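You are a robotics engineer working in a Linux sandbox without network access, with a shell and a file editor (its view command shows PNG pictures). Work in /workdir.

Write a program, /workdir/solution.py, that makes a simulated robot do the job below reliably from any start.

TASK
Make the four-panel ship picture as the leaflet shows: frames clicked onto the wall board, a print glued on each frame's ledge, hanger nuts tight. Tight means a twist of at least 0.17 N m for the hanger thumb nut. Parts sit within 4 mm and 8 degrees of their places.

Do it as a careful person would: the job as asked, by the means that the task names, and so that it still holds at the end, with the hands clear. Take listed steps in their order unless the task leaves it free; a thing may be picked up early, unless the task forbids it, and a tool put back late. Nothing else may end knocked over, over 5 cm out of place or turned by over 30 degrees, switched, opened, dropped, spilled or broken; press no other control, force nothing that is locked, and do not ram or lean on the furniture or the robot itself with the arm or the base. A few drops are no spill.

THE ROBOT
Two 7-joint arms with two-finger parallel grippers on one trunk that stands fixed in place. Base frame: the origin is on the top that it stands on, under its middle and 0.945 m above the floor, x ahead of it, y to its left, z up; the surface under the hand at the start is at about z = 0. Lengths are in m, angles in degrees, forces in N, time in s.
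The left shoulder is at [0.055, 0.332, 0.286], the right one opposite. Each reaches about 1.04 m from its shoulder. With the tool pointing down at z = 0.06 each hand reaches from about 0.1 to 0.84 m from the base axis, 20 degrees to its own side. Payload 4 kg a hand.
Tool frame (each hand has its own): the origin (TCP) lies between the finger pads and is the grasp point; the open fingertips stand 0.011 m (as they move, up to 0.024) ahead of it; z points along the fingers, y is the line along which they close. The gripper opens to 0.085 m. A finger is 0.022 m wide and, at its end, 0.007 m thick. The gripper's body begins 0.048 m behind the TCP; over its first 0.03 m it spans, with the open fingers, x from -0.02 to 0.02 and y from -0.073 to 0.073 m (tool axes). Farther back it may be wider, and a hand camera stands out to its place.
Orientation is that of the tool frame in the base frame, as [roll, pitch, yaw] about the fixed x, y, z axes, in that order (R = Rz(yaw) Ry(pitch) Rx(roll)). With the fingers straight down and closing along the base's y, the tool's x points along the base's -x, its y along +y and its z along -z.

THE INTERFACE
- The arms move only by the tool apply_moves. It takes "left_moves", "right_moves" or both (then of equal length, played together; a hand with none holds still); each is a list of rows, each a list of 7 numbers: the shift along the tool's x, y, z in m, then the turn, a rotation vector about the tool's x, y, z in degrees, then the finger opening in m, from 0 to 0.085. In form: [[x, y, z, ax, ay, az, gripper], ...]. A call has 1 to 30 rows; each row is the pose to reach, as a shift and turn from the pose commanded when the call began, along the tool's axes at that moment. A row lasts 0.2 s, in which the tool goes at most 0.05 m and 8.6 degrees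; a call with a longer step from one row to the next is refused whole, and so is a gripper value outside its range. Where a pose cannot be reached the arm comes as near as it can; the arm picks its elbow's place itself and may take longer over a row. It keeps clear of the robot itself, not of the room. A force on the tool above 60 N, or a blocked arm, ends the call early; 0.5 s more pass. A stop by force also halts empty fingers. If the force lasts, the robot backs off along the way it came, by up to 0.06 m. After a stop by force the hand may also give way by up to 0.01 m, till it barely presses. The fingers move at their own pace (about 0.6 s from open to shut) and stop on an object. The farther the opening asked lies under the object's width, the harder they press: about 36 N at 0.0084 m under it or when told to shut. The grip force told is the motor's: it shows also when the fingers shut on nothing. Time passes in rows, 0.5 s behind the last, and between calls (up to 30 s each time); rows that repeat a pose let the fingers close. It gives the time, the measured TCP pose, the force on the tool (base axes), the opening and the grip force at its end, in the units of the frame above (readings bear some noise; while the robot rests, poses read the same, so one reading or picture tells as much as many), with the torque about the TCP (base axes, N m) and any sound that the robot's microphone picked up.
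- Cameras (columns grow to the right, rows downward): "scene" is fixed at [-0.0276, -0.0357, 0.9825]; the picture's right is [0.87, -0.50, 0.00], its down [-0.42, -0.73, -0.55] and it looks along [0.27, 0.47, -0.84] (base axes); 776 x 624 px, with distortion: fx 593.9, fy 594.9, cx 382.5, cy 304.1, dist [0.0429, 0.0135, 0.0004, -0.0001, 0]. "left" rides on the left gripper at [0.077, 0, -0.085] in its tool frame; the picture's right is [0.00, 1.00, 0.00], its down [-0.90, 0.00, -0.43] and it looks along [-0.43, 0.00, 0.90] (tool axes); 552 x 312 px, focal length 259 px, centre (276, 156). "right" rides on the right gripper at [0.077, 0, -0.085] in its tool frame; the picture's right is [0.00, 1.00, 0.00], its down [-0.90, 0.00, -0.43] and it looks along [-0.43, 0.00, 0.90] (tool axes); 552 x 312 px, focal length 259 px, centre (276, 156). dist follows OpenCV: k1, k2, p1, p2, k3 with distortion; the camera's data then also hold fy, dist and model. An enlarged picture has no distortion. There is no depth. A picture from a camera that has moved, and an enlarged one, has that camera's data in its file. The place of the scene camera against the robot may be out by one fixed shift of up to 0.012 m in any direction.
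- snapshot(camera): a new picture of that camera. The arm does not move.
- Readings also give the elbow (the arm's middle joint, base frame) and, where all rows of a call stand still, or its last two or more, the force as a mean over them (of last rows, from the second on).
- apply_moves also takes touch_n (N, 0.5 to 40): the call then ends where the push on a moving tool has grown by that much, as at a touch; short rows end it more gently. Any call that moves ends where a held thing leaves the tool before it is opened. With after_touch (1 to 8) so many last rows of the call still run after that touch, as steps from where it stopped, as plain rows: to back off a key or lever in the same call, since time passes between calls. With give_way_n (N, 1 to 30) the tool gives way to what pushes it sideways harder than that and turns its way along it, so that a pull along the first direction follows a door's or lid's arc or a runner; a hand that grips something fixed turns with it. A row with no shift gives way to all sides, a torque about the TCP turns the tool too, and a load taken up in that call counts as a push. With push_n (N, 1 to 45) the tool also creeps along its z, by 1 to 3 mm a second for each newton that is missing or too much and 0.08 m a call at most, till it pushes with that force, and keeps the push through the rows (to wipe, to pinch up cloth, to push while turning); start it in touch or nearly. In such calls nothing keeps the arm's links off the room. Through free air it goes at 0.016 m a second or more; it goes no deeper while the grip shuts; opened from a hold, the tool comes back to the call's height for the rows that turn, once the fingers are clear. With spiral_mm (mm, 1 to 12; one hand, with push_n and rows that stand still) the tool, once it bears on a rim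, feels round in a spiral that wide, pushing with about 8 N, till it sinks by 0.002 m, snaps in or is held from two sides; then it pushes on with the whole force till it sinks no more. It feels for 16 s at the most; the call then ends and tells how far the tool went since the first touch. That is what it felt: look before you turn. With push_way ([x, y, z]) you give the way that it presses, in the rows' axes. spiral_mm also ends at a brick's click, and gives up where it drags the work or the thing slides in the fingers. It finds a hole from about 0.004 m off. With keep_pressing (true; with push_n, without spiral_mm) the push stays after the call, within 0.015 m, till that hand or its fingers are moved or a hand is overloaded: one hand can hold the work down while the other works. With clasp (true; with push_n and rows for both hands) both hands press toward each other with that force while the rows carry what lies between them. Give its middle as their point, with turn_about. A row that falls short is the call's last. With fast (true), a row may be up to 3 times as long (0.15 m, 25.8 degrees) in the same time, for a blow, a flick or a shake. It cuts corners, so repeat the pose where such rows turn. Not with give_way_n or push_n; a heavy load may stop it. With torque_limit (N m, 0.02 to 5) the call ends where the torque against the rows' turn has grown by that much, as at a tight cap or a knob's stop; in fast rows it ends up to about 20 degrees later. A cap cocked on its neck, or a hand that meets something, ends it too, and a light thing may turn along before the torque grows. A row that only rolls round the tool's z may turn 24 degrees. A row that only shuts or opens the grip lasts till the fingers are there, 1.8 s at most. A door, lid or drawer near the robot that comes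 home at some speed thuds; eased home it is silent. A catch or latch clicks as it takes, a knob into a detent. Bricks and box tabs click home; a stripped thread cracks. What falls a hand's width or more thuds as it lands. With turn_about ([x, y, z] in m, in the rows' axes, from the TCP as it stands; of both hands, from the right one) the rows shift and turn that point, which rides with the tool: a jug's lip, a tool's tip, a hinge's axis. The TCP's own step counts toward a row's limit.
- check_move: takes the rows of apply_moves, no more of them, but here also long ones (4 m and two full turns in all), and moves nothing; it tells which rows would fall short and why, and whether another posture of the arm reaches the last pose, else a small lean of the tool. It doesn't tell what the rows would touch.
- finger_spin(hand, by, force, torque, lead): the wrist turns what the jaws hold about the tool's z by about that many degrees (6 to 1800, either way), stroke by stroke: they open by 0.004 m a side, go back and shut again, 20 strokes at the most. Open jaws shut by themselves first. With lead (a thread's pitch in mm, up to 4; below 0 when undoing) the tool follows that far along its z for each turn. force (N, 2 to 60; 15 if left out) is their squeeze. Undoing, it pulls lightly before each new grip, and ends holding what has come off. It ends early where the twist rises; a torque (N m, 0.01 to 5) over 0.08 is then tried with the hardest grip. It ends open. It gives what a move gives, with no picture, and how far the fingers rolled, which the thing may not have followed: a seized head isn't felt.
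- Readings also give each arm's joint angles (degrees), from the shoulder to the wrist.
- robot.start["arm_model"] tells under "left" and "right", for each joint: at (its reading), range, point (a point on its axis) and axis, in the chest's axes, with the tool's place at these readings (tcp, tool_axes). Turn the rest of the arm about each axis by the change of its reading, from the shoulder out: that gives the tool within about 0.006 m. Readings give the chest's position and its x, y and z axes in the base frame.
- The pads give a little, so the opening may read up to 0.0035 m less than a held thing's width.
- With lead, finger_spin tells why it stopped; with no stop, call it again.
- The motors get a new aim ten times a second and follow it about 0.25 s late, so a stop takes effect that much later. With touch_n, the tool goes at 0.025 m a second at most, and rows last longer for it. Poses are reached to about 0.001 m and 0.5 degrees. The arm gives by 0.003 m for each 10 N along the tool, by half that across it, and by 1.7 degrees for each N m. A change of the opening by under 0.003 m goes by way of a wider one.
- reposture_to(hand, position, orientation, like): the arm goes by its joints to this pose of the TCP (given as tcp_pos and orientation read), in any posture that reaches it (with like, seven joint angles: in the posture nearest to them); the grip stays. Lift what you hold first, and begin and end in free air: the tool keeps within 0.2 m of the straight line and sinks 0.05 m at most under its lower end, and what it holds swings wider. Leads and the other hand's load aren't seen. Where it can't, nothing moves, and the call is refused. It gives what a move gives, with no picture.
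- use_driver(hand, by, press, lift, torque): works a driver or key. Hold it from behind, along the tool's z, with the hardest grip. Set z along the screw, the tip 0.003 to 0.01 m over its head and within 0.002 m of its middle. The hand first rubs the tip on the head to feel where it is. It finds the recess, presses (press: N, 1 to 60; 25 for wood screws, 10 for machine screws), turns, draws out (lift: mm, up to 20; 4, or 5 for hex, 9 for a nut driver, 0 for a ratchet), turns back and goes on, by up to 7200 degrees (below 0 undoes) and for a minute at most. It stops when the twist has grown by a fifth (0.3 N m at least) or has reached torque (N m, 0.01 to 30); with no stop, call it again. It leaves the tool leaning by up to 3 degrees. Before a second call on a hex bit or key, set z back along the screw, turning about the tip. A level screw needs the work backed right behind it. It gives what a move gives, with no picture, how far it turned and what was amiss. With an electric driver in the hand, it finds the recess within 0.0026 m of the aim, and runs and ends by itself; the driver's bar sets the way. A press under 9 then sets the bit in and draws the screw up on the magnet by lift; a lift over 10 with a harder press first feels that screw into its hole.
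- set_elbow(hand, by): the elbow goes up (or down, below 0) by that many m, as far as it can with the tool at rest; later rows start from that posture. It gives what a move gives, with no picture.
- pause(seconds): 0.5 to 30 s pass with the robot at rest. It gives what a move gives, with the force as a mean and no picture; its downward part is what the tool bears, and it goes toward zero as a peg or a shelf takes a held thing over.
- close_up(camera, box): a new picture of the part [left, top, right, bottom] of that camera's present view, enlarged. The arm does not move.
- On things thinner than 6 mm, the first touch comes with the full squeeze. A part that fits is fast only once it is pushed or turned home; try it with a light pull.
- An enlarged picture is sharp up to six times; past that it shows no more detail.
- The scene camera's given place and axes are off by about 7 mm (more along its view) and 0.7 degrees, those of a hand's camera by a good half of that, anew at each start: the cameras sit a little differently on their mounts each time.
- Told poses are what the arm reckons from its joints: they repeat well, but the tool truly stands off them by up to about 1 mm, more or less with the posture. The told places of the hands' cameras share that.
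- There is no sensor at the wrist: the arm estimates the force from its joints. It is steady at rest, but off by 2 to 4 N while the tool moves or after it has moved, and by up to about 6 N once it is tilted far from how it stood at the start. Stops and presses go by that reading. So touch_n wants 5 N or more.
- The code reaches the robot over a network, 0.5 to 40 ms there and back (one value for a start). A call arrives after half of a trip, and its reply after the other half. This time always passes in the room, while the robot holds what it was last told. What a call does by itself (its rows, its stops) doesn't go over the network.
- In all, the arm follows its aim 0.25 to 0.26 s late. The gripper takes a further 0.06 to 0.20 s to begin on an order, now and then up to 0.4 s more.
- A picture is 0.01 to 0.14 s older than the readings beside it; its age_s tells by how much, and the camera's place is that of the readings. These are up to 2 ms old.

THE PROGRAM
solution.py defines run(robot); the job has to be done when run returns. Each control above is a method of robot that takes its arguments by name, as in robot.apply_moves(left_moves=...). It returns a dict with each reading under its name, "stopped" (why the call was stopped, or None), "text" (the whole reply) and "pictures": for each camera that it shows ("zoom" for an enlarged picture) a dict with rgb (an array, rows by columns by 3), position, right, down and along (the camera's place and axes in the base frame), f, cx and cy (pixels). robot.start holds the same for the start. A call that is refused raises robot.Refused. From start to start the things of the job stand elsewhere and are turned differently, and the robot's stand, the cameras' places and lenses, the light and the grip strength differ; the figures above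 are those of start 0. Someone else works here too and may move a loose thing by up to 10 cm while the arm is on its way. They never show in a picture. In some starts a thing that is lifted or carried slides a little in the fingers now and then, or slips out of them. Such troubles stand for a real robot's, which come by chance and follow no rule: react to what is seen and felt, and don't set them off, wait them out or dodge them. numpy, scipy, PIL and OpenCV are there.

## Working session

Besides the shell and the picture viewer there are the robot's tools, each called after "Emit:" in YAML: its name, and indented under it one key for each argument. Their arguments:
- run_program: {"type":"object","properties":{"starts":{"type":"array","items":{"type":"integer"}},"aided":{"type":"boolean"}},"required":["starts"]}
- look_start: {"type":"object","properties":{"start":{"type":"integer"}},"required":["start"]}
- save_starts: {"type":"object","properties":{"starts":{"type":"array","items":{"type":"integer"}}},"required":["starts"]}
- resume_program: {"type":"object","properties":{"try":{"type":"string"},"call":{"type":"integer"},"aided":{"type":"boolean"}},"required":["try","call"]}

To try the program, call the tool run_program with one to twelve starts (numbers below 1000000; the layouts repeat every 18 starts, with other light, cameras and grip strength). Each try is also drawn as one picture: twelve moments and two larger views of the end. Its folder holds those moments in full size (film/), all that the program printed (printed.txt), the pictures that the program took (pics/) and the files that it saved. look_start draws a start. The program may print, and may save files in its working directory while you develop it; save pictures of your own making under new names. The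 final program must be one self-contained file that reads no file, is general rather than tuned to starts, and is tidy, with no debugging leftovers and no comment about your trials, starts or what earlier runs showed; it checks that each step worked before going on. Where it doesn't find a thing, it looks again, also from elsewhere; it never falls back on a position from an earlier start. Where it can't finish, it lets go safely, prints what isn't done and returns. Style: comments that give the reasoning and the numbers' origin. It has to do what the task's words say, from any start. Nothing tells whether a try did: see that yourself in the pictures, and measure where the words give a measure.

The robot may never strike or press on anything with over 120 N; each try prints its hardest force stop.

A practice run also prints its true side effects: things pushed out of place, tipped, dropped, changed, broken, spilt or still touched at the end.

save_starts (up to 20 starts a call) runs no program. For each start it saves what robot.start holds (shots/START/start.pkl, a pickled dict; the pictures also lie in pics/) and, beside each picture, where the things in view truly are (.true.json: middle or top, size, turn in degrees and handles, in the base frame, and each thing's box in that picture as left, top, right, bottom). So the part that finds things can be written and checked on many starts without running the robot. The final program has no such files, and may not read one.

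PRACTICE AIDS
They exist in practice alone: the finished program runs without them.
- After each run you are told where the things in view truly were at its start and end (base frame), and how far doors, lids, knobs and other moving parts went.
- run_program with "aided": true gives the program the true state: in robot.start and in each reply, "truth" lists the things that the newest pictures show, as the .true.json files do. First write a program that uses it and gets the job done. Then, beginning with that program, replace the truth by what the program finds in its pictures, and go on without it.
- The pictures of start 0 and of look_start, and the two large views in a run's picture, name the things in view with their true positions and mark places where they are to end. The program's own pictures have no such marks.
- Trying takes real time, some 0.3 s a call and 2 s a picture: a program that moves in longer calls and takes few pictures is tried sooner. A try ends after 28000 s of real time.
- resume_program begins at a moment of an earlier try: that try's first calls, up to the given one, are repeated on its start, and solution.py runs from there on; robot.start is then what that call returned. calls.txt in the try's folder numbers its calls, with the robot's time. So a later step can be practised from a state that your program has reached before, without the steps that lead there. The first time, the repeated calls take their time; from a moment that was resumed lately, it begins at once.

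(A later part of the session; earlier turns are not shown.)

```bash
cd /workdir && ls && wc -l src/*.py && cat src/70_job.py
```

```text
dev
pics
runs
shots
solution.py
src
src_bak_035
src_bak_037
start0
v
    91 src/10_head.py
   172 src/15_parts.py
   187 src/20_kin.py
   240 src/30_arm.py
   298 src/40_vision.py
   299 src/50_scout.py
   201 src/60_move.py
   477 src/70_job.py
  1965 total


# ---------------------------------------------------------------- the job

TRIES = 8  # for each step
# How a part goes on the board: its y there, the height of its middle and its choice of turns; the height of
# what then lies under the fingers; how far the hand steps aside to see the place; from how far above the part
# is pushed home, and how hard; how far off it may look.
Seat = namedtuple("Seat", "y height turns floor aside clear force slack")
SEATS = {
    # The clips give way at about 10 N.
    FRAME: Seat(SLOT_Y, 0.025, (0, 180), 0.014, 0, 0.012, 18, 0),
    # The fingers come down on the frame's rim; from there the print sinks to the ledge.
    PRINT: Seat(SLOT_Y, 0.0338, (0,), 0.036, 0.08, 0.008, 6, 0.008),
    # The middle hole, 4 mm off the hanger's middle, goes over the stud, the small one over the pin.
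    HANGER: Seat(STUD_Y + 0.004, 0.016, (0,), 0.014, 0.036, 0.022, 6, 0.0035),
    # The nut slides over the stud's tip till it meets the thread, 6 mm above the hanger.
    NUT: Seat(STUD_Y, 0.031, range(0, 360, 30), 0.018, 0.05, 0.012, 6, 0.004),
}
# Where a part does not go home, it is offered again this far off: its chamfers catch within 1.5 mm.
NUDGES = 0.0012 * np.array([[0, 0], [0, 0], [1, 0], [-1, 0], [0, 1], [0, -1]])
# The bottle is taken by its side, and glue comes out with the nozzle down; a second hand takes it by the foot.
FOOT_GRIP = Grip(0.038, 0.06, 0.0325, shift(z=-0.0505) @ turn("z", (90, -90)), np.zeros(2), True)
SIDE_GRIP = GRIPS[BOTTLE][0]._replace(poses=SIDE[None])
NOZZLE = 0.113  # ahead of the TCP in the foot grip
DABS = list(itertools.product((-0.0265, 0.0265), (-0.045, 0, 0.045)))  # on a frame's long ledges
NUT_TURNS = 6  # the thread's pitch is 1 mm


def on_board(x, y, height):
    """Pose in the board's frame; height counts from the bench."""
    return shift(x, y, height - BOARD.size[2] / 2)


def upright_bottle(pose):
    return flat(*pose[:2, 3], BOTTLE.size[2] / 2, yaw_of(pose))


def framed(slots):
    """The board with frames on it: they hide much of it, but their edges serve as well."""
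    frames = [(rectangle(0.073, 0.148, x, SLOT_Y), 0.0345, 0.014) for x in slots]
    rims = [(rectangle(0.061, 0.136, x, SLOT_Y)[::-1], 0.036, None) for x in slots]
    return Kind(BOARD.name, BOARD.size, 360, wooden, BOARD.loops + frames, rims, faintest=0.025, blur=0.01)


class Job(Mover):
    def __init__(self, robot):
        super().__init__(robot)
        self.scene = robot.start["pictures"]["scene"]
        self.board = self.bottle_home = None
        self.glued = set()
        self.parts = {}  # (kind, x on the board): the part fitted there

    def steps(self):
        """(what, how, ...) in the leaflet's order."""
        steps = [("look the bench over", self.survey)]
        steps += [("click on frame %d" % (i + 1), self.mount, FRAME, x) for i, x in enumerate(SLOTS)]
        steps += [("glue the ledges", self.glue), ("put the glue back", self.put_bottle_back)]
        for name, x in zip(PRINTS, SLOTS):
            steps += [("lay the " + name, self.mount, PRINT, x, name), ("press the " + name, self.press_print, x)]
        steps += [("put on hanger %d" % (i + 1), self.mount, HANGER, x) for i, x in enumerate(STUDS)]
        for i, x in enumerate(STUDS):
            steps += [("put on nut %d" % (i + 1), self.mount, NUT, x), ("tighten nut %d" % (i + 1), self.tighten, x)]
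        return steps

    def attempt(self, what, how, *args):
        for tried in range(TRIES):
            try:
                if tried:
                    self.recover()
                how(*args)
                return True
            except Exception as trouble:  # also a refused call, or a fit that finds nothing to work on
                print("%s: %s" % (what, trouble))
        return False

    def recover(self):
        """Empties both hands and takes them up from the work."""
        for arm in self.arms:
            arm.line(rest=3)
            if arm.held is not None and not arm.holds(arm.hold):
                thing, arm.held = arm.held, None
                thing.pose, thing.doubtful = arm.pose @ thing.pose, True
                thing.pose = flat(*thing.pose[:2, 3], thing.size[2] / 2, yaw_of(thing.pose))
                self.room.things.append(thing)
            if arm.held is None and arm.squeeze > 3:
                arm.grip(min(arm.opening + 0.01, OPEN))
            if arm.held is None and arm.pose[2, 3] < 0.09:
                arm.back_off()
        for arm in self.arms:
            if arm.held is not None and arm.held.kind is BOTTLE:
                self.stand_bottle(arm)
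            elif arm.held is not None:
                self.put_aside(arm)

    def survey(self):
        self.scout.survey(self.scene)
        self.board = next(thing for thing in self.room.things if thing.kind is BOARD)

    # ------------------------------------------------------------ putting parts on the board

    def see_board(self):
        """Measures the board anew, with an empty hand: each click and each turn shifts it a little."""
        board = self.board
        arm, _ = self.scout.look(board.pose[:3, 3], 0.36)
        view = arm.picture(board.kind, board.pose)
        _, pose, share, _ = view.locate(board, board.pose, 0.008, SLIDING, self.room.over(board, board.pose))
        if share > CLEAR and board not in self.scout.lost:
            board.pose = pose
        elif not self.scout.seek(board):
            raise Trouble("the wall board is not to be seen")
        for part, place in self.fitted.items():
            part.pose = board.pose @ place

    def board_from(self, arm):
        """The board's pose as it shows from close by, which shares the arm's error.

        The hand's load hides much, so what is known of the board's place counts a good deal.
        """
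        board = self.board
        _, pose, share, _ = arm.picture().locate(board, board.pose, 0.001, SLIDING / 10, self.room.over(board, board.pose))
        return pose if share > CLEAR else board.pose

    def board_by_mark(self, arm, x):
        """The board's pose going by the very thing that the load is to go on, at x along it.

        That has its own play, and camera and arm err alike for it and the load. The hand steps aside to see it.
        """
        kind, hover = arm.held.kind, arm.aim
        if kind is FRAME:
            return self.board_from(arm)
        stud = Thing(STUD, self.board.pose @ on_board(x, STUD_Y, BOARD.size[2] + STUD.size[2] / 2))
        mark = stud if kind is HANGER else self.parts[HANGER if kind is NUT else FRAME, x]
        inward = np.copysign(1, carry(inverse(hover), self.board.pose[:3, 3])[1])
        arm.line(hover @ shift(y=inward * SEATS[kind].aside))
        view = arm.picture(mark.kind, mark.pose)
        arm.line(hover)
        _, pose, share, _ = view.locate(mark, mark.pose, 0.005, SLIDING, self.room.over(mark, mark.pose))
        return pose @ inverse(mark.pose) @ self.board.pose if share > SURE else self.board_from(arm)

    def see_load(self, arm):
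        """Measures how the held part sits. Its height and lean are only believed if it has clearly slid."""
        part = arm.held
        view = arm.picture(part.kind, arm.pose @ part.pose)
        view.load, guess = [], view.tool @ part.pose
        pads = part.pose[[0, 2, 1], :3]  # it slides in the plane of the pads
        near = view.locate(part, guess, 0.003, plane=pads)
        far = view.locate(part, guess, min(0.015, part.kind.radius / 3), plane=pads)
        far = view.locate(part, far.pose, 0.003, plane=pads)
        matches, pose, share, _ = near if near.merit > 0.88 * far.merit else far
        if share < SURE:
            raise Trouble("the %s does not show in the fingers" % part.name)
        change = inverse(guess) @ pose
        lean, sunk = rotvec_of(change) @ pads[2], change[2, 3]
        lean *= abs(np.radians(lean)) * part.kind.radius > 0.0025
        sunk *= abs(sunk) > 0.0015
        pose = guess @ nudge(np.r_[change[:2, 3], sunk, lean * pads[2]])
        part.pose = inverse(view.tool) @ adjust(matches, pose, SLIDING)

    def offer(self, part, places):
        """Brings a part to one of its places on the board and pushes it down there; gives the arm."""
        seat = SEATS[part.kind]
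        arm = self.fetch(part, self.board.pose @ places)
        place = places[self.carry_to(arm, self.board.pose @ places)]

        def home():
            """A frame is heard to click. Any other part that is caught stands 4 mm high or more."""
            return "snap" in arm.text if part.kind is FRAME else arm.pose[2, 3] - tool[2, 3] < 0.0028

        for nudge_by in NUDGES:
            target = shift(*nudge_by) @ self.board_by_mark(arm, place[0, 3]) @ place
            self.see_load(arm)
            tool = target @ inverse(part.pose)
            tool[2, 3] += max(seat.floor - fingertips(tool, arm.hold.width)[:, 2].min(), 0)
            arm.creep(shift(z=seat.clear) @ tool)
            arm.true_up(shift(z=seat.clear) @ tool)
            arm.creep(shift(z=-seat.clear - 0.006) @ arm.aim, seat.force, GENTLE)
            if not home() and part.kind is not PRINT:
                arm.press(seat.force + 2, rest=5, spiral_mm=3)
            if home():
                return arm
            arm.line(LIFT @ tool)
        raise Trouble("the %s does not go home" % part.name)

    def sits(self, part, place):
        miss = inverse(self.board.pose @ place) @ part.pose
        return (norm(miss[:3, 3]) < SEATS[part.kind].slack and tilt_of(miss) < 10
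                and (part.kind is NUT or abs(yaw_of(miss)) < 8))

    def count_in(self, part, place):
        self.fitted[part], self.parts[part.kind, place[0, 3]] = place, part
        part.pose = self.board.pose @ place
        if part.kind is FRAME:
            self.board.kind = framed([x for kind, x in self.parts if kind is FRAME])

    def mount(self, kind, x, name=None):
        """Puts a part on the board, at x along it, and looks whether it stays there when it is let go."""
        if (kind, x) in self.parts:
            return
        places = on_board(x, SEATS[kind].y, SEATS[kind].height) @ turn("z", SEATS[kind].turns)
        self.see_board()
        part = self.choose(kind, self.board.pose @ places[0], name)
        if part.kind is PRINT_BACK or kind is NUT and tilt_of(part.pose) > 55:
            self.tip_over(part)
            raise Trouble("the %s had to be turned over" % part.name)
        if not self.sits(part, places[0]):
            arm = self.offer(part, places)
            self.release(arm, arm.hold.width + 0.005)  # between two frames there is no room for more
            if kind is FRAME:
                self.count_in(part, places[0])
            arm.back_off()
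            part.pose = self.board.pose @ places[0]
            if kind is not FRAME and self.scout.inspect(part) and not self.sits(part, places[0]):
                part.doubtful = True
                raise Trouble("the %s does not sit in its place" % part.name)
        self.count_in(part, places[0])

    def tip_over(self, part):
        """Stands a print that lies on its face, or a nut that stands on edge, aslant on its end, so that it falls flat."""
        kind, lean, turns = (NUT, 45, range(0, 360, 30)) if part.kind is NUT else (PRINT, 65, (0, 180))
        places = np.concatenate([spot @ turn("z", each) for spot in self.spots(part, part.pose)[:2] for each in turns])
        end = shift(0, *-part.size[1:] / 2)
        leaning = places @ end @ turn("x", lean) @ inverse(end) @ DOWN
        targets = np.concatenate([leaning @ turn("z", each) for each in turns])
        chosen = self.set_down(self.pick(part, self.plan(part, part.pose, targets, False)), targets)
        part.kind, part.pose, part.doubtful = kind, places[chosen % len(places)], True

    def feel(self, part, opening, y=0.0):
        """Sets the fingertips on a part's top, at y along it. Gives the arm, and by how much the top is too high."""
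        grip = pinch(part.kind, (opening,) * 3, part.size[2], range(0, 360, 30), (y,), 48)
        tools, plans = part.pose @ grip.poses, []
        for arm in self.arms:
            costs, joints = arm.postures(np.stack([LIFT @ tools, tools], 1), opening,
                                         skip=[self.board, *self.fitted, arm.other])
            costs += grip.costs + arm.other.cost_of_parking
            plans.append(Plan(costs.min(), arm, grip, tools[costs.argmin()], joints[costs.argmin()]))
        cost, arm, _, tool, joints = min(plans, key=lambda plan: plan.cost)
        if not np.isfinite(cost):
            raise Trouble("the %s is out of reach" % part.name)
        arm.other.park()
        arm.travel(joints)
        arm.line(shift(z=0.012) @ tool, opening)
        arm.creep(shift(z=-0.006) @ tool, 6, GENTLE)
        return arm, arm.pose[2, 3] - tool[2, 3]

    def press_print(self, x):
        """Presses both ends of a print onto its glue. Where it is caught on the rim, it lies 4 mm higher."""
        part = self.parts[PRINT, x]
        for y in (-0.038, 0.038):
            arm, high = self.feel(part, 0.036, y)
            if high > 0.002:
                arm.lift()
                self.ease_in(part, self.parts[FRAME, x])
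                raise Trouble("the %s lay %.1f mm high" % (part.name, 1000 * high))
            arm.press(10, rest=5)
            arm.lift()

    def ease_in(self, part, frame):
        """Draws a print to the middle of its frame under a light push, then to and fro till it drops in.

        It has 1.5 mm of room all round, and the arm swallows about 2 mm of each stroke.
        """
        self.see_board()
        seat = part.pose
        arm, _ = self.scout.look(seat[:3, 3], 0.2)
        view = arm.picture(FRAME, frame.pose)
        lies = view.locate(part, seat, 0.005).pose
        middle = view.locate(frame, frame.pose, 0.003, SLIDING, [Thing(PRINT, lies @ shift(z=0.002))]).pose
        error = flat(*middle[:2, 3], 0, yaw_of(seat) + wrap(yaw_of(middle) - yaw_of(seat), 180)) @ inverse(
            flat(*lies[:2, 3], 0, yaw_of(lies)))
        arm, _ = self.feel(part, 0.036)
        centred = error @ arm.aim
        for along in (seat[:3, 0], seat[:3, 1]):
            for stroke in (0.004, -0.004, 0):
                arm.press(5, shift(0, 0, arm.aim[2, 3] - centred[2, 3]) @ shift(*stroke * along) @ centred)
        arm.lift()

    def turning_plan(self, nut):
        """How the nut is best turned, in strokes as long as wrist and room allow; and their length."""
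        grip, plans = GRIPS[NUT][0], []
        for arm, stroke in itertools.product(self.arms, (150, 120, 90, 60)):
            tools = nut.pose @ turn("z", np.arange(0, -stroke - 1, -15)) @ grip.poses[:, None]
            costs, joints = arm.postures(np.concatenate([LIFT @ tools[:, :1], tools], 1), grip.wide,
                                         skip=[self.board, *self.fitted, arm.other])
            costs += grip.costs + arm.other.cost_of_parking + 2000 / stroke
            plans.append((Plan(costs.min(), arm, grip, grip.poses[costs.argmin()], joints[costs.argmin()]), stroke))
        return min(plans, key=lambda plan: plan[0].cost)

    def tighten(self, x):
        """Runs the nut down, then turns on with the hardest grip till the pads slip on it.

        The arm's reading of the twist errs by more than the 0.17 N m that is asked for, but slipping can be
        felt: the nut's corners then force the fingers open by up to 1.8 mm. That takes 0.3 N m or more.
        """
        nut = self.parts[NUT, x]
        self.see_board()
        seat = nut.pose
        if not (self.scout.inspect(nut) and gap(nut.pose, seat) < 0.003):
            nut.pose = seat
        nut.pose = flat(*nut.pose[:2, 3], 0.018 + NUT.size[2] / 2, yaw_of(seat))  # where it ends, on the hanger
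        (cost, arm, grip, pose, joints), stroke = self.turning_plan(nut)
        if not np.isfinite(cost):
            raise Trouble("no hand can turn the nut")
        arm.other.park()
        arm.grip(grip.wide)
        arm.travel(joints)
        if arm.creep(nut.pose @ pose) > 0.002:
            raise Trouble("the fingers met something by the nut")

        def sweep(angles):
            """Clockwise about the stud, and down with its pitch. Gives the fingers' opening at the end."""
            if arm.through([nut.pose @ flat(0, 0, -angle / 360000, -angle) @ pose for angle in angles]):
                raise Trouble("the hand was stopped by the nut")
            return arm.opening

        angles, slipped = np.linspace(0, stroke, stroke // 8 + 2), False
        for turned in np.arange(0, NUT_TURNS + 3, stroke / 360):
            nearly_down = turned + stroke / 360 > NUT_TURNS - 0.3
            arm.grip(grip.shut if nearly_down else grip.width - 0.006)
            if not arm.holds(grip):
                raise Trouble("the nut is not between the fingers")
            least = arm.opening
            for steps in angles[1:, None] if nearly_down else [angles[1:]]:
                least = min(least, sweep(steps))
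                slipped = nearly_down and arm.opening > least + 0.0007  # two steps of the reading
                if slipped:
                    break
            arm.grip(grip.wide)
            if slipped:
                break
            sweep(angles[-2::-1])
        else:
            raise Trouble("the nut does not get tight")
        arm.lift()
        arm, high = self.feel(nut, 0.01)
        arm.lift()
        if high > 0.002:
            raise Trouble("the nut is stuck %.1f mm over the hanger" % (1000 * high))

    # ------------------------------------------------------------ gluing

    def hand_over(self, giver, grip):
        """The other hand takes the bottle in that grip, in free air between the arms; the nozzle points sideways."""
        bottle, taker, far = giver.held, giver.other, shift(z=-0.13)
        outward = np.sign((taker if grip is SIDE_GRIP else giver).chain.foot[1])
        meetings = np.array([shift(x, y, z) @ turn("z", outward * bearing) @ turn("y", dip) @ turn("z", roll)
                             for x, y, z, bearing, dip, roll in itertools.product(
                                 (0.3, 0.38), (-0.05, 0.05), (0.25, 0.35), (60, 90, 120), (90, 115), (140, 180, 220))])
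        tools = meetings @ inverse(bottle.pose)
        costs, giving = giver.postures(np.stack([tools, tools @ far], 1), grip.wide, skip=[taker])
        plans = []
        for pose in grip.poses:
            tools = meetings @ pose
            more, taking = taker.postures(np.stack([tools @ far, tools], 1), grip.wide, skip=[giver])
            best = (costs + more).argmin()
            plans.append((costs[best] + more[best], pose, giving[best], taking[best]))
        cost, pose, giving, taking = min(plans, key=lambda plan: plan[0])
        if not np.isfinite(cost):
            raise Trouble("the hands find no place to meet")
        giver.travel(giving)
        taker.grip(grip.wide)
        taker.travel(taking)
        taker.line(giver.pose @ bottle.pose @ pose @ shift(z=-0.05))
        if taker.creep(giver.pose @ bottle.pose @ pose, 8) < 0.003:
            taker.grip(grip.shut)
        if not taker.holds(grip):
            taker.grip(grip.wide)
            taker.line(taker.aim @ far)
            taker.park()
            raise Trouble("the %s hand did not get the bottle" % taker.side)
        taker.held, taker.hold, bottle.pose, giver.held = bottle, grip, inverse(pose), None
        giver.grip(giver.hold.wide)
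        giver.line(giver.aim @ far)
        giver.park()

    def nozzle_plan(self, arm, x):
        """How the arm best holds the nozzle to a frame's ledges: pose is that of the tool at the frame's middle.

        The fingers centre the bottle along the line that they close along, so that should cross the ledge.
        """
        choices = list(itertools.product(range(0, 360, 45), (0, 15, -15, 30, -30)))
        poses = np.array([turn("z", b) @ turn("y", tilt) @ shift(z=NOZZLE) @ DOWN for b, tilt in choices])
        points = [on_board(x, SLOT_Y, 0.09)] + [on_board(x + u, SLOT_Y + v, 0.031) for u, v in DABS]
        costs, joints = arm.postures(self.board.pose @ points @ poses[:, None], FOOT_GRIP.width, skip=[arm.other])
        costs += [10 * abs(np.cos(np.radians(b))) + 2 * TILT_COST * tilt ** 2 for b, tilt in choices]
        return Plan(costs.min(), arm, FOOT_GRIP, poses[costs.argmin()], joints[costs.argmin()])

    def glue(self):
        bottle = self.standing_bottle()
        self.see_board()
        plans = [self.plan(bottle, bottle.pose, [bottle.pose], arms=[arm.other]) for arm in self.arms]
        costs = [plan.cost + sum(self.nozzle_plan(arm, x).cost for x in SLOTS) for arm, plan in zip(self.arms, plans)]
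        if not np.isfinite(min(costs)):
            raise Trouble("the glue cannot be brought to the frames")
        arm, plan = self.arms[np.argmin(costs)], plans[np.argmin(costs)]
        bottle.pose = bottle.pose @ plan.pose @ inverse(SIDE)  # it is round: count its turn from the grip
        try:
            self.pick(bottle, plan._replace(pose=SIDE))
        finally:
            if self.bottle_home is None and arm.other.held is bottle:
                self.bottle_home = upright_bottle(arm.other.aim @ bottle.pose)
        self.hand_over(arm.other, FOOT_GRIP)
        for x in SLOTS:
            if x not in self.glued:
                self.dab(arm, x)
                self.glued.add(x)

    def dab(self, arm, x):
        """The nozzle leaves a dab wherever it touches; each touch also tells how far it stands out."""
        plan = self.nozzle_plan(arm, x)
        arm.travel(plan.joints)
        board = self.board_from(arm)
        tools = [board @ on_board(x + u, SLOT_Y + v, 0.031) @ plan.pose for u, v in DABS]
        tools.sort(key=lambda tool: -tool[:3, 3] @ tool[:3, 0])  # toward the camera's side first
        out, clear = 0.0, 0.02
        for tool in tools:
            arm.line(tool @ shift(z=-clear - out))
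            if not arm.creep(tool @ shift(z=0.009 - out), 5, GENTLE):  # no farther: the board lies 17 mm lower
                raise Trouble("the nozzle missed the ledge")
            out, clear = max((inverse(arm.pose) @ tool)[2, 3], -0.007), 0.012
            arm.line(tool @ shift(z=-clear - out))
        arm.line(LIFT @ (tools[-1] + tools[-2]) / 2)
        frame = board @ on_board(x, SLOT_Y, 0.025)
        if arm.picture(FRAME, frame).dabs(frame) < 2:  # the bottle hides the others
            raise Trouble("no glue shows on the ledge")

    def bottle_places(self):
        """Where it stood, in all its turns; up to 3 cm from there if that leaves more room to turn the nuts."""
        home, others = self.bottle_home, [t for t in self.room.things if t.kind is not BOTTLE]
        studs = [self.board.pose @ shift(x, STUD_Y) for x in STUDS]

        def merit(place):
            foot = place[:3, 3] * [1, 1, 0]
            free = min(self.room.distance(place[:3, 3], self.room.things), *(to_box(foot, t.pose, t.size) for t in others))
            return min(0.085, *(gap(place, stud) for stud in studs)) - 0.2 * gap(place, home) + 3 * min(free - 0.03, 0)

        steps = [r * turn("z", bearing)[:2, 0] for r in (0, 0.015, 0.028) for bearing in range(0, 360, 30)]
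        return max((shift(*step) @ home for step in steps), key=merit) @ SPINS

    def stand_bottle(self, arm):
        if arm.hold is FOOT_GRIP:
            self.hand_over(arm, SIDE_GRIP)
            arm = arm.other
        bottle, places = arm.held, self.bottle_places()
        as_it_was = np.isfinite(self.landings(arm, bottle, arm.hold, inverse(bottle.pose), places[:1])[0][0])
        self.set_down(arm, places[:1] if as_it_was else places)
        bottle.doubtful = True

    def standing_bottle(self):
        """The bottle. If it has fallen over or away from its place, it is first stood up there."""
        bottle = self.choose(BOTTLE, self.board.pose)
        if tilt_of(bottle.pose) < 15 and (self.bottle_home is None or gap(bottle.pose, self.bottle_home) < 0.04):
            return bottle
        if self.bottle_home is None:
            self.bottle_home = upright_bottle(bottle.pose)
        self.stand_bottle(self.pick(bottle, self.plan(bottle, bottle.pose, self.bottle_places(), False)))
        raise Trouble("the bottle did not stand in its place")

    def put_bottle_back(self):
        for arm in self.arms:
            if arm.held is not None:
                self.stand_bottle(arm)
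        self.standing_bottle()

    def clear_hands(self):
        self.recover()
        for arm in self.arms:
            arm.park()


def run(robot):
    job = Job(robot)
    steps = job.steps()
    while steps and job.attempt(*steps[0]):
        steps.pop(0)
    job.attempt("clear the hands", job.clear_hands)
    print("Not done: " + "; ".join(step[0] for step in steps) if steps else "The ship picture is finished.")
```

```bash
cd /workdir && cat src/60_move.py
```

```text
# ---------------------------------------------------------------- taking things and putting them down

# width is the thing's, wide the opening before, shut the one asked for: the pads press with 4 N for each
# mm of the difference. poses are the tool's choices in the thing's frame. Only a final grip can mount it.
Grip = namedtuple("Grip", "width wide shut poses costs final")
Plan = namedtuple("Plan", "cost arm grip pose joints", defaults=(np.inf, None, None, None, None))
TILT_COST = 0.02  # for each degree squared; a plain move across the bench costs about 10
REGRIP_COST = 25


def pinch(kind, widths, tips, bearings, spots, most_tilt, final=True, cost=0):
    """Grips from above, with the fingertips that high over the thing's underside.

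    Close to the arm's foot and far from it the hand has to tilt about the line that it closes along.
    Then the lower corners of its 22 mm wide fingertips take that height, and move toward the spot.
    """
    poses, costs = [], []
    for bearing, spot, tilt in itertools.product(bearings, spots, range(-most_tilt, most_tilt + 1, 12)):
        lean = np.sin(np.radians(tilt))
        poses.append(shift(0, spot, tips - kind.size[2] / 2) @ turn("z", bearing)
                     @ shift(-0.016 * lean, 0, 0.011 * abs(lean)) @ turn("y", tilt) @ shift(z=tip_ahead(widths[0])) @ DOWN)
        costs.append(cost + TILT_COST * tilt ** 2 + 200 * abs(spot) * final)
    return Grip(*widths, np.array(poses), np.array(costs), final)


ACROSS, ALONG = (90, 270), (0, 180)
SIDE = shift(z=-0.0025) @ turn("y", 60) @ DOWN  # the bottle's body, with the wrist well over the bench
SPINS = turn("z", range(0, 360, 15))
GRIPS = {
    # Frames take the hardest grip, which clicks them home; a far one is first drawn near by an end wall.
    FRAME: [pinch(FRAME, (0.073, 0.082, 0.0), 0.011, ACROSS, (0, 0.02, -0.02), 36),
            pinch(FRAME, (0.014, 0.04, 0.0), 0.004, ALONG, (0.067, -0.067), 24, False)],
    # Prints and hangers are thin: the fingertips go nearly to their undersides, or past them on the print rest.
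    PRINT: [pinch(PRINT, (0.058, 0.07, 0.054), -0.007, ACROSS, (0, 0.025, -0.025), 24),
            pinch(PRINT, (0.058, 0.07, 0.054), 0.0004, ACROSS, (0, 0.025, -0.025), 36, cost=15)],
    HANGER: [pinch(HANGER, (0.022, 0.036, 0.0), 0.0004, ACROSS, (0, 0.01, -0.01), 48),
             pinch(HANGER, (0.052, 0.066, 0.046), 0.0004, ALONG, (0,), 48, False)],
    NUT: [pinch(NUT, (0.024, 0.038, 0.0), 0.003, range(15, 360, 30), (0,), 48),
          Grip(0.024, 0.038, 0.0, np.concatenate([SPINS @ turn("y", 90) @ flat(0, 0, 0.015, roll) @ DOWN  # on edge
                                                  for roll in (0, 180)]), np.full(48, 50), False)],
    # Where the bottle lies, the fingers cannot reach as far round it, and the camera may have to face its foot.
    BOTTLE: [Grip(0.038, 0.07, 0.0325, SPINS @ SIDE, np.zeros(24), True)] + [
        Grip(0.038, 0.06, 0.0325, SPINS @ SIDE @ turn("y", lean) @ flat(0, 0, -0.01, roll), np.full(24, 15), False)
        for lean, roll in ((0, 0), (15, 0), (-15, 0), (-15, 180))],
    PRINT_BACK: [pinch(PRINT, (0.058, 0.07, 0.054), 0.0004, ACROSS, (0.045, -0.045), 48)],
}


class Mover:
    """Takes things up, carries them and puts them down, with whichever arm does it best."""

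    def __init__(self, robot):
        self.room = Room()
        self.arms = [Arm(robot, side, self.room) for side in ("left", "right")]
        self.scout = Scout(self.room)
        self.fitted = {}  # the parts that are on the board, and their poses in its frame

    def choose(self, kind, near, name=None):
        """The loose thing of that kind and name that lies nearest to a pose."""
        def loose(things, name=None):
            return [t for t in things if t.kind.name == kind.name and t not in self.fitted and name in (None, t.name)]

        lost = loose(self.scout.lost, name)
        for thing in loose(self.room.things):
            if thing.doubtful:
                self.scout.seek(thing)
        for thing in lost + [Thing(kind, shift(*near[:2, 3], kind.size[2] / 2))]:
            if not loose(self.room.things, name):
                self.scout.seek(thing)
        if not loose(self.room.things, name):
            for thing in loose(self.room.things):  # it may go by a wrong name: all are looked at afresh
                thing.doubtful, thing.marks, thing.motifs = True, [], Counter()
            raise Trouble("the %s is not to be found" % (name or kind.name))
        return min(loose(self.room.things, name), key=lambda t: gap(t.pose, near))

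    def landings(self, arm, thing, grip, pose, targets):
        """Costs, and joints over each target, for a thing that is held with the tool at that pose in its frame."""
        tools = np.asarray(targets) @ pose
        skip = self.room.under(thing, targets[0]) + list(self.fitted) + [arm.other]
        return arm.postures(np.stack([LIFT @ tools, tools, tools @ BACK], 1), grip.wide, skip=skip)

    def plan(self, thing, pose, targets, final=True, arms=None):
        """The cheapest way to take the thing from that pose to one of the targets."""
        options, best = [], Plan()
        for arm, grip in itertools.product(arms or self.arms, GRIPS[thing.kind]):
            if grip.final or not final:
                tools, under = pose @ grip.poses, self.room.under(thing, pose)
                costs, joints = arm.postures(np.stack([tools @ BACK, tools, LIFT @ tools], 1), grip.wide,
                                             skip=under + [arm.other])
                costs += grip.costs + arm.other.cost_of_parking
                tips = fingertips(tools, grip.wide, grip.width)
                room = [tips[..., 2]] + [to_box(tips, t.pose, t.size) for t in under if t is not thing]
                costs[np.min(room, (0, 2)) < -0.0015] = np.inf
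                options += [Plan(cost, arm, grip, *rest) for cost, *rest in zip(costs, grip.poses, joints)]
        for option in sorted(options, key=lambda option: option.cost):
            if option.cost >= best.cost:
                break
            cost = option.cost + self.landings(option.arm, thing, option.grip, option.pose, targets)[0].min()
            best = option._replace(cost=cost) if cost < best.cost else best
        return best

    def spots(self, thing, *near):
        """Free places on the bench, each with the poses that the thing can have there; nearest first.

        They lie among the job's things, since nothing is known of the bench beyond them.
        """
        others = [t for t in self.room.things if t is not thing]
        hull = cv2.convexHull(np.float32([pose[:2, 3] for pose in self.scout.extent]))
        corners = np.c_[thing.kind.loops[0][0], np.zeros(len(thing.kind.loops[0][0]))]
        outline = np.vstack([corners + part * (np.roll(corners, 1, 0) - corners) for part in np.arange(0, 1, 0.2)])
        turns = turn("z", range(0, max(thing.kind.period, 30), 30))
        places = [shift(x, self.scout.middle + y, thing.size[2] / 2)
                  for x in np.arange(0, 0.6, 0.02) for y in np.arange(-0.6, 0.6, 0.02)]
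        spots = []
        for place in sorted(places, key=lambda place: sum(gap(place, pose) for pose in near)):
            # A hand points straight down from 0.24 to 0.73 from its arm's foot.
            reach = min(gap(place, shift(*arm.chain.foot)) for arm in self.arms)
            if (0.26 < reach < 0.68 and cv2.pointPolygonTest(hull, tuple(place[:2, 3]), False) > 0
                    and all(gap(place, spot[0]) > 0.08 for spot in spots) and len(spots) < 10):
                points = np.array([carry(place @ each, np.vstack([outline, outline / 2])) for each in turns])
                free = np.min([to_box(points, t.pose, t.size) for t in others] + [self.room.distance(points, [thing])], (0, 2))
                if free.max() > 0.025:
                    spots.append(place @ turns[free > 0.02])
        return spots

    def reach_for(self, thing, plan):
        """Brings the open fingers round the thing as planned, after two looks on the way down."""
        arm, matches = plan.arm, []
        if not np.isfinite(plan.cost):
            raise Trouble("the %s is out of reach" % thing.name)
        thing.doubtful = True
        arm.other.park()
        arm.grip(plan.grip.wide)
        arm.travel(plan.joints)
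        for back, reach in ((BACK, 0.01), (shift(z=-0.03), 0.002))[:1 if thing.kind is BOTTLE else 2]:
            arm.line(thing.pose @ plan.pose @ back)
            view = arm.picture(thing.kind, thing.pose)
            found, pose, share, _ = view.locate(thing, thing.pose, reach, RESTING, self.room.over(thing, thing.pose))
            if share < SURE or gap(pose, thing.pose) > 0.015:
                raise Trouble("the %s is not where it was" % thing.name)
            matches += found
            thing.pose = Scout.settle(thing, matches, adjust(matches, pose, LOOSE))
            thing.learn(view)
        if arm.creep(thing.pose @ plan.pose) > 0.002:
            raise Trouble("the fingers met something by the %s" % thing.name)

    def pick(self, thing, plan):
        arm, grip = plan.arm, plan.grip
        self.reach_for(thing, plan)
        arm.grip(grip.shut)
        if not arm.holds(grip):
            raise Trouble("the %s is not between the fingers" % thing.name)
        self.room.things.remove(thing)
        arm.held, arm.hold, thing.pose = thing, grip, inverse(arm.pose) @ thing.pose
        thing.pose[1, 3] = inverse(plan.pose)[1, 3]  # the fingers centre it
        arm.lift()
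        return arm

    def carry_to(self, arm, targets):
        """Takes the held thing over the handiest of the targets; gives the number of that one."""
        costs, joints = self.landings(arm, arm.held, arm.hold, inverse(arm.held.pose), targets)
        if not np.isfinite(costs.min()):
            raise Trouble("the %s cannot be brought to its place in this grip" % arm.held.name)
        arm.travel(joints[costs.argmin()])
        return costs.argmin()

    def release(self, arm, opening):
        thing, arm.held = arm.held, None
        thing.pose = arm.pose @ thing.pose
        self.room.things.append(thing)
        arm.grip(opening)

    def set_down(self, arm, targets):
        """Puts the held thing down at the handiest of the targets; gives the number of that one."""
        thing, chosen = arm.held, self.carry_to(arm, targets)
        arm.creep(shift(z=-0.02) @ targets[chosen] @ inverse(thing.pose))
        self.release(arm, arm.hold.wide)
        thing.pose, thing.doubtful = targets[chosen], False
        arm.back_off()
        return chosen

    def put_aside(self, arm):
        spots = self.spots(arm.held, arm.pose, shift(*arm.chain.foot))
        if not spots:
            raise Trouble("there is no room for the %s" % arm.held.name)
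        self.set_down(arm, np.concatenate(spots))

    def fetch(self, thing, targets):
        """Gets the thing into a hand that can bring it to a target, by way of a free spot if that is handier."""
        plan = self.plan(thing, thing.pose, targets)
        for spot in self.spots(thing, thing.pose, targets[0]) if plan.cost > 2 * REGRIP_COST else ():
            onward = np.array([self.plan(thing, pose, targets).cost for pose in spot])
            spot = spot[onward < min(onward.min() + 10, REGRIP_COST * 2)]
            first = self.plan(thing, thing.pose, spot, False) if len(spot) else Plan()
            if first.cost + onward.min() < plan.cost:
                self.set_down(self.pick(thing, first), spot)
                plan = self.plan(thing, thing.pose, targets)
                break
        return self.pick(thing, plan)
```

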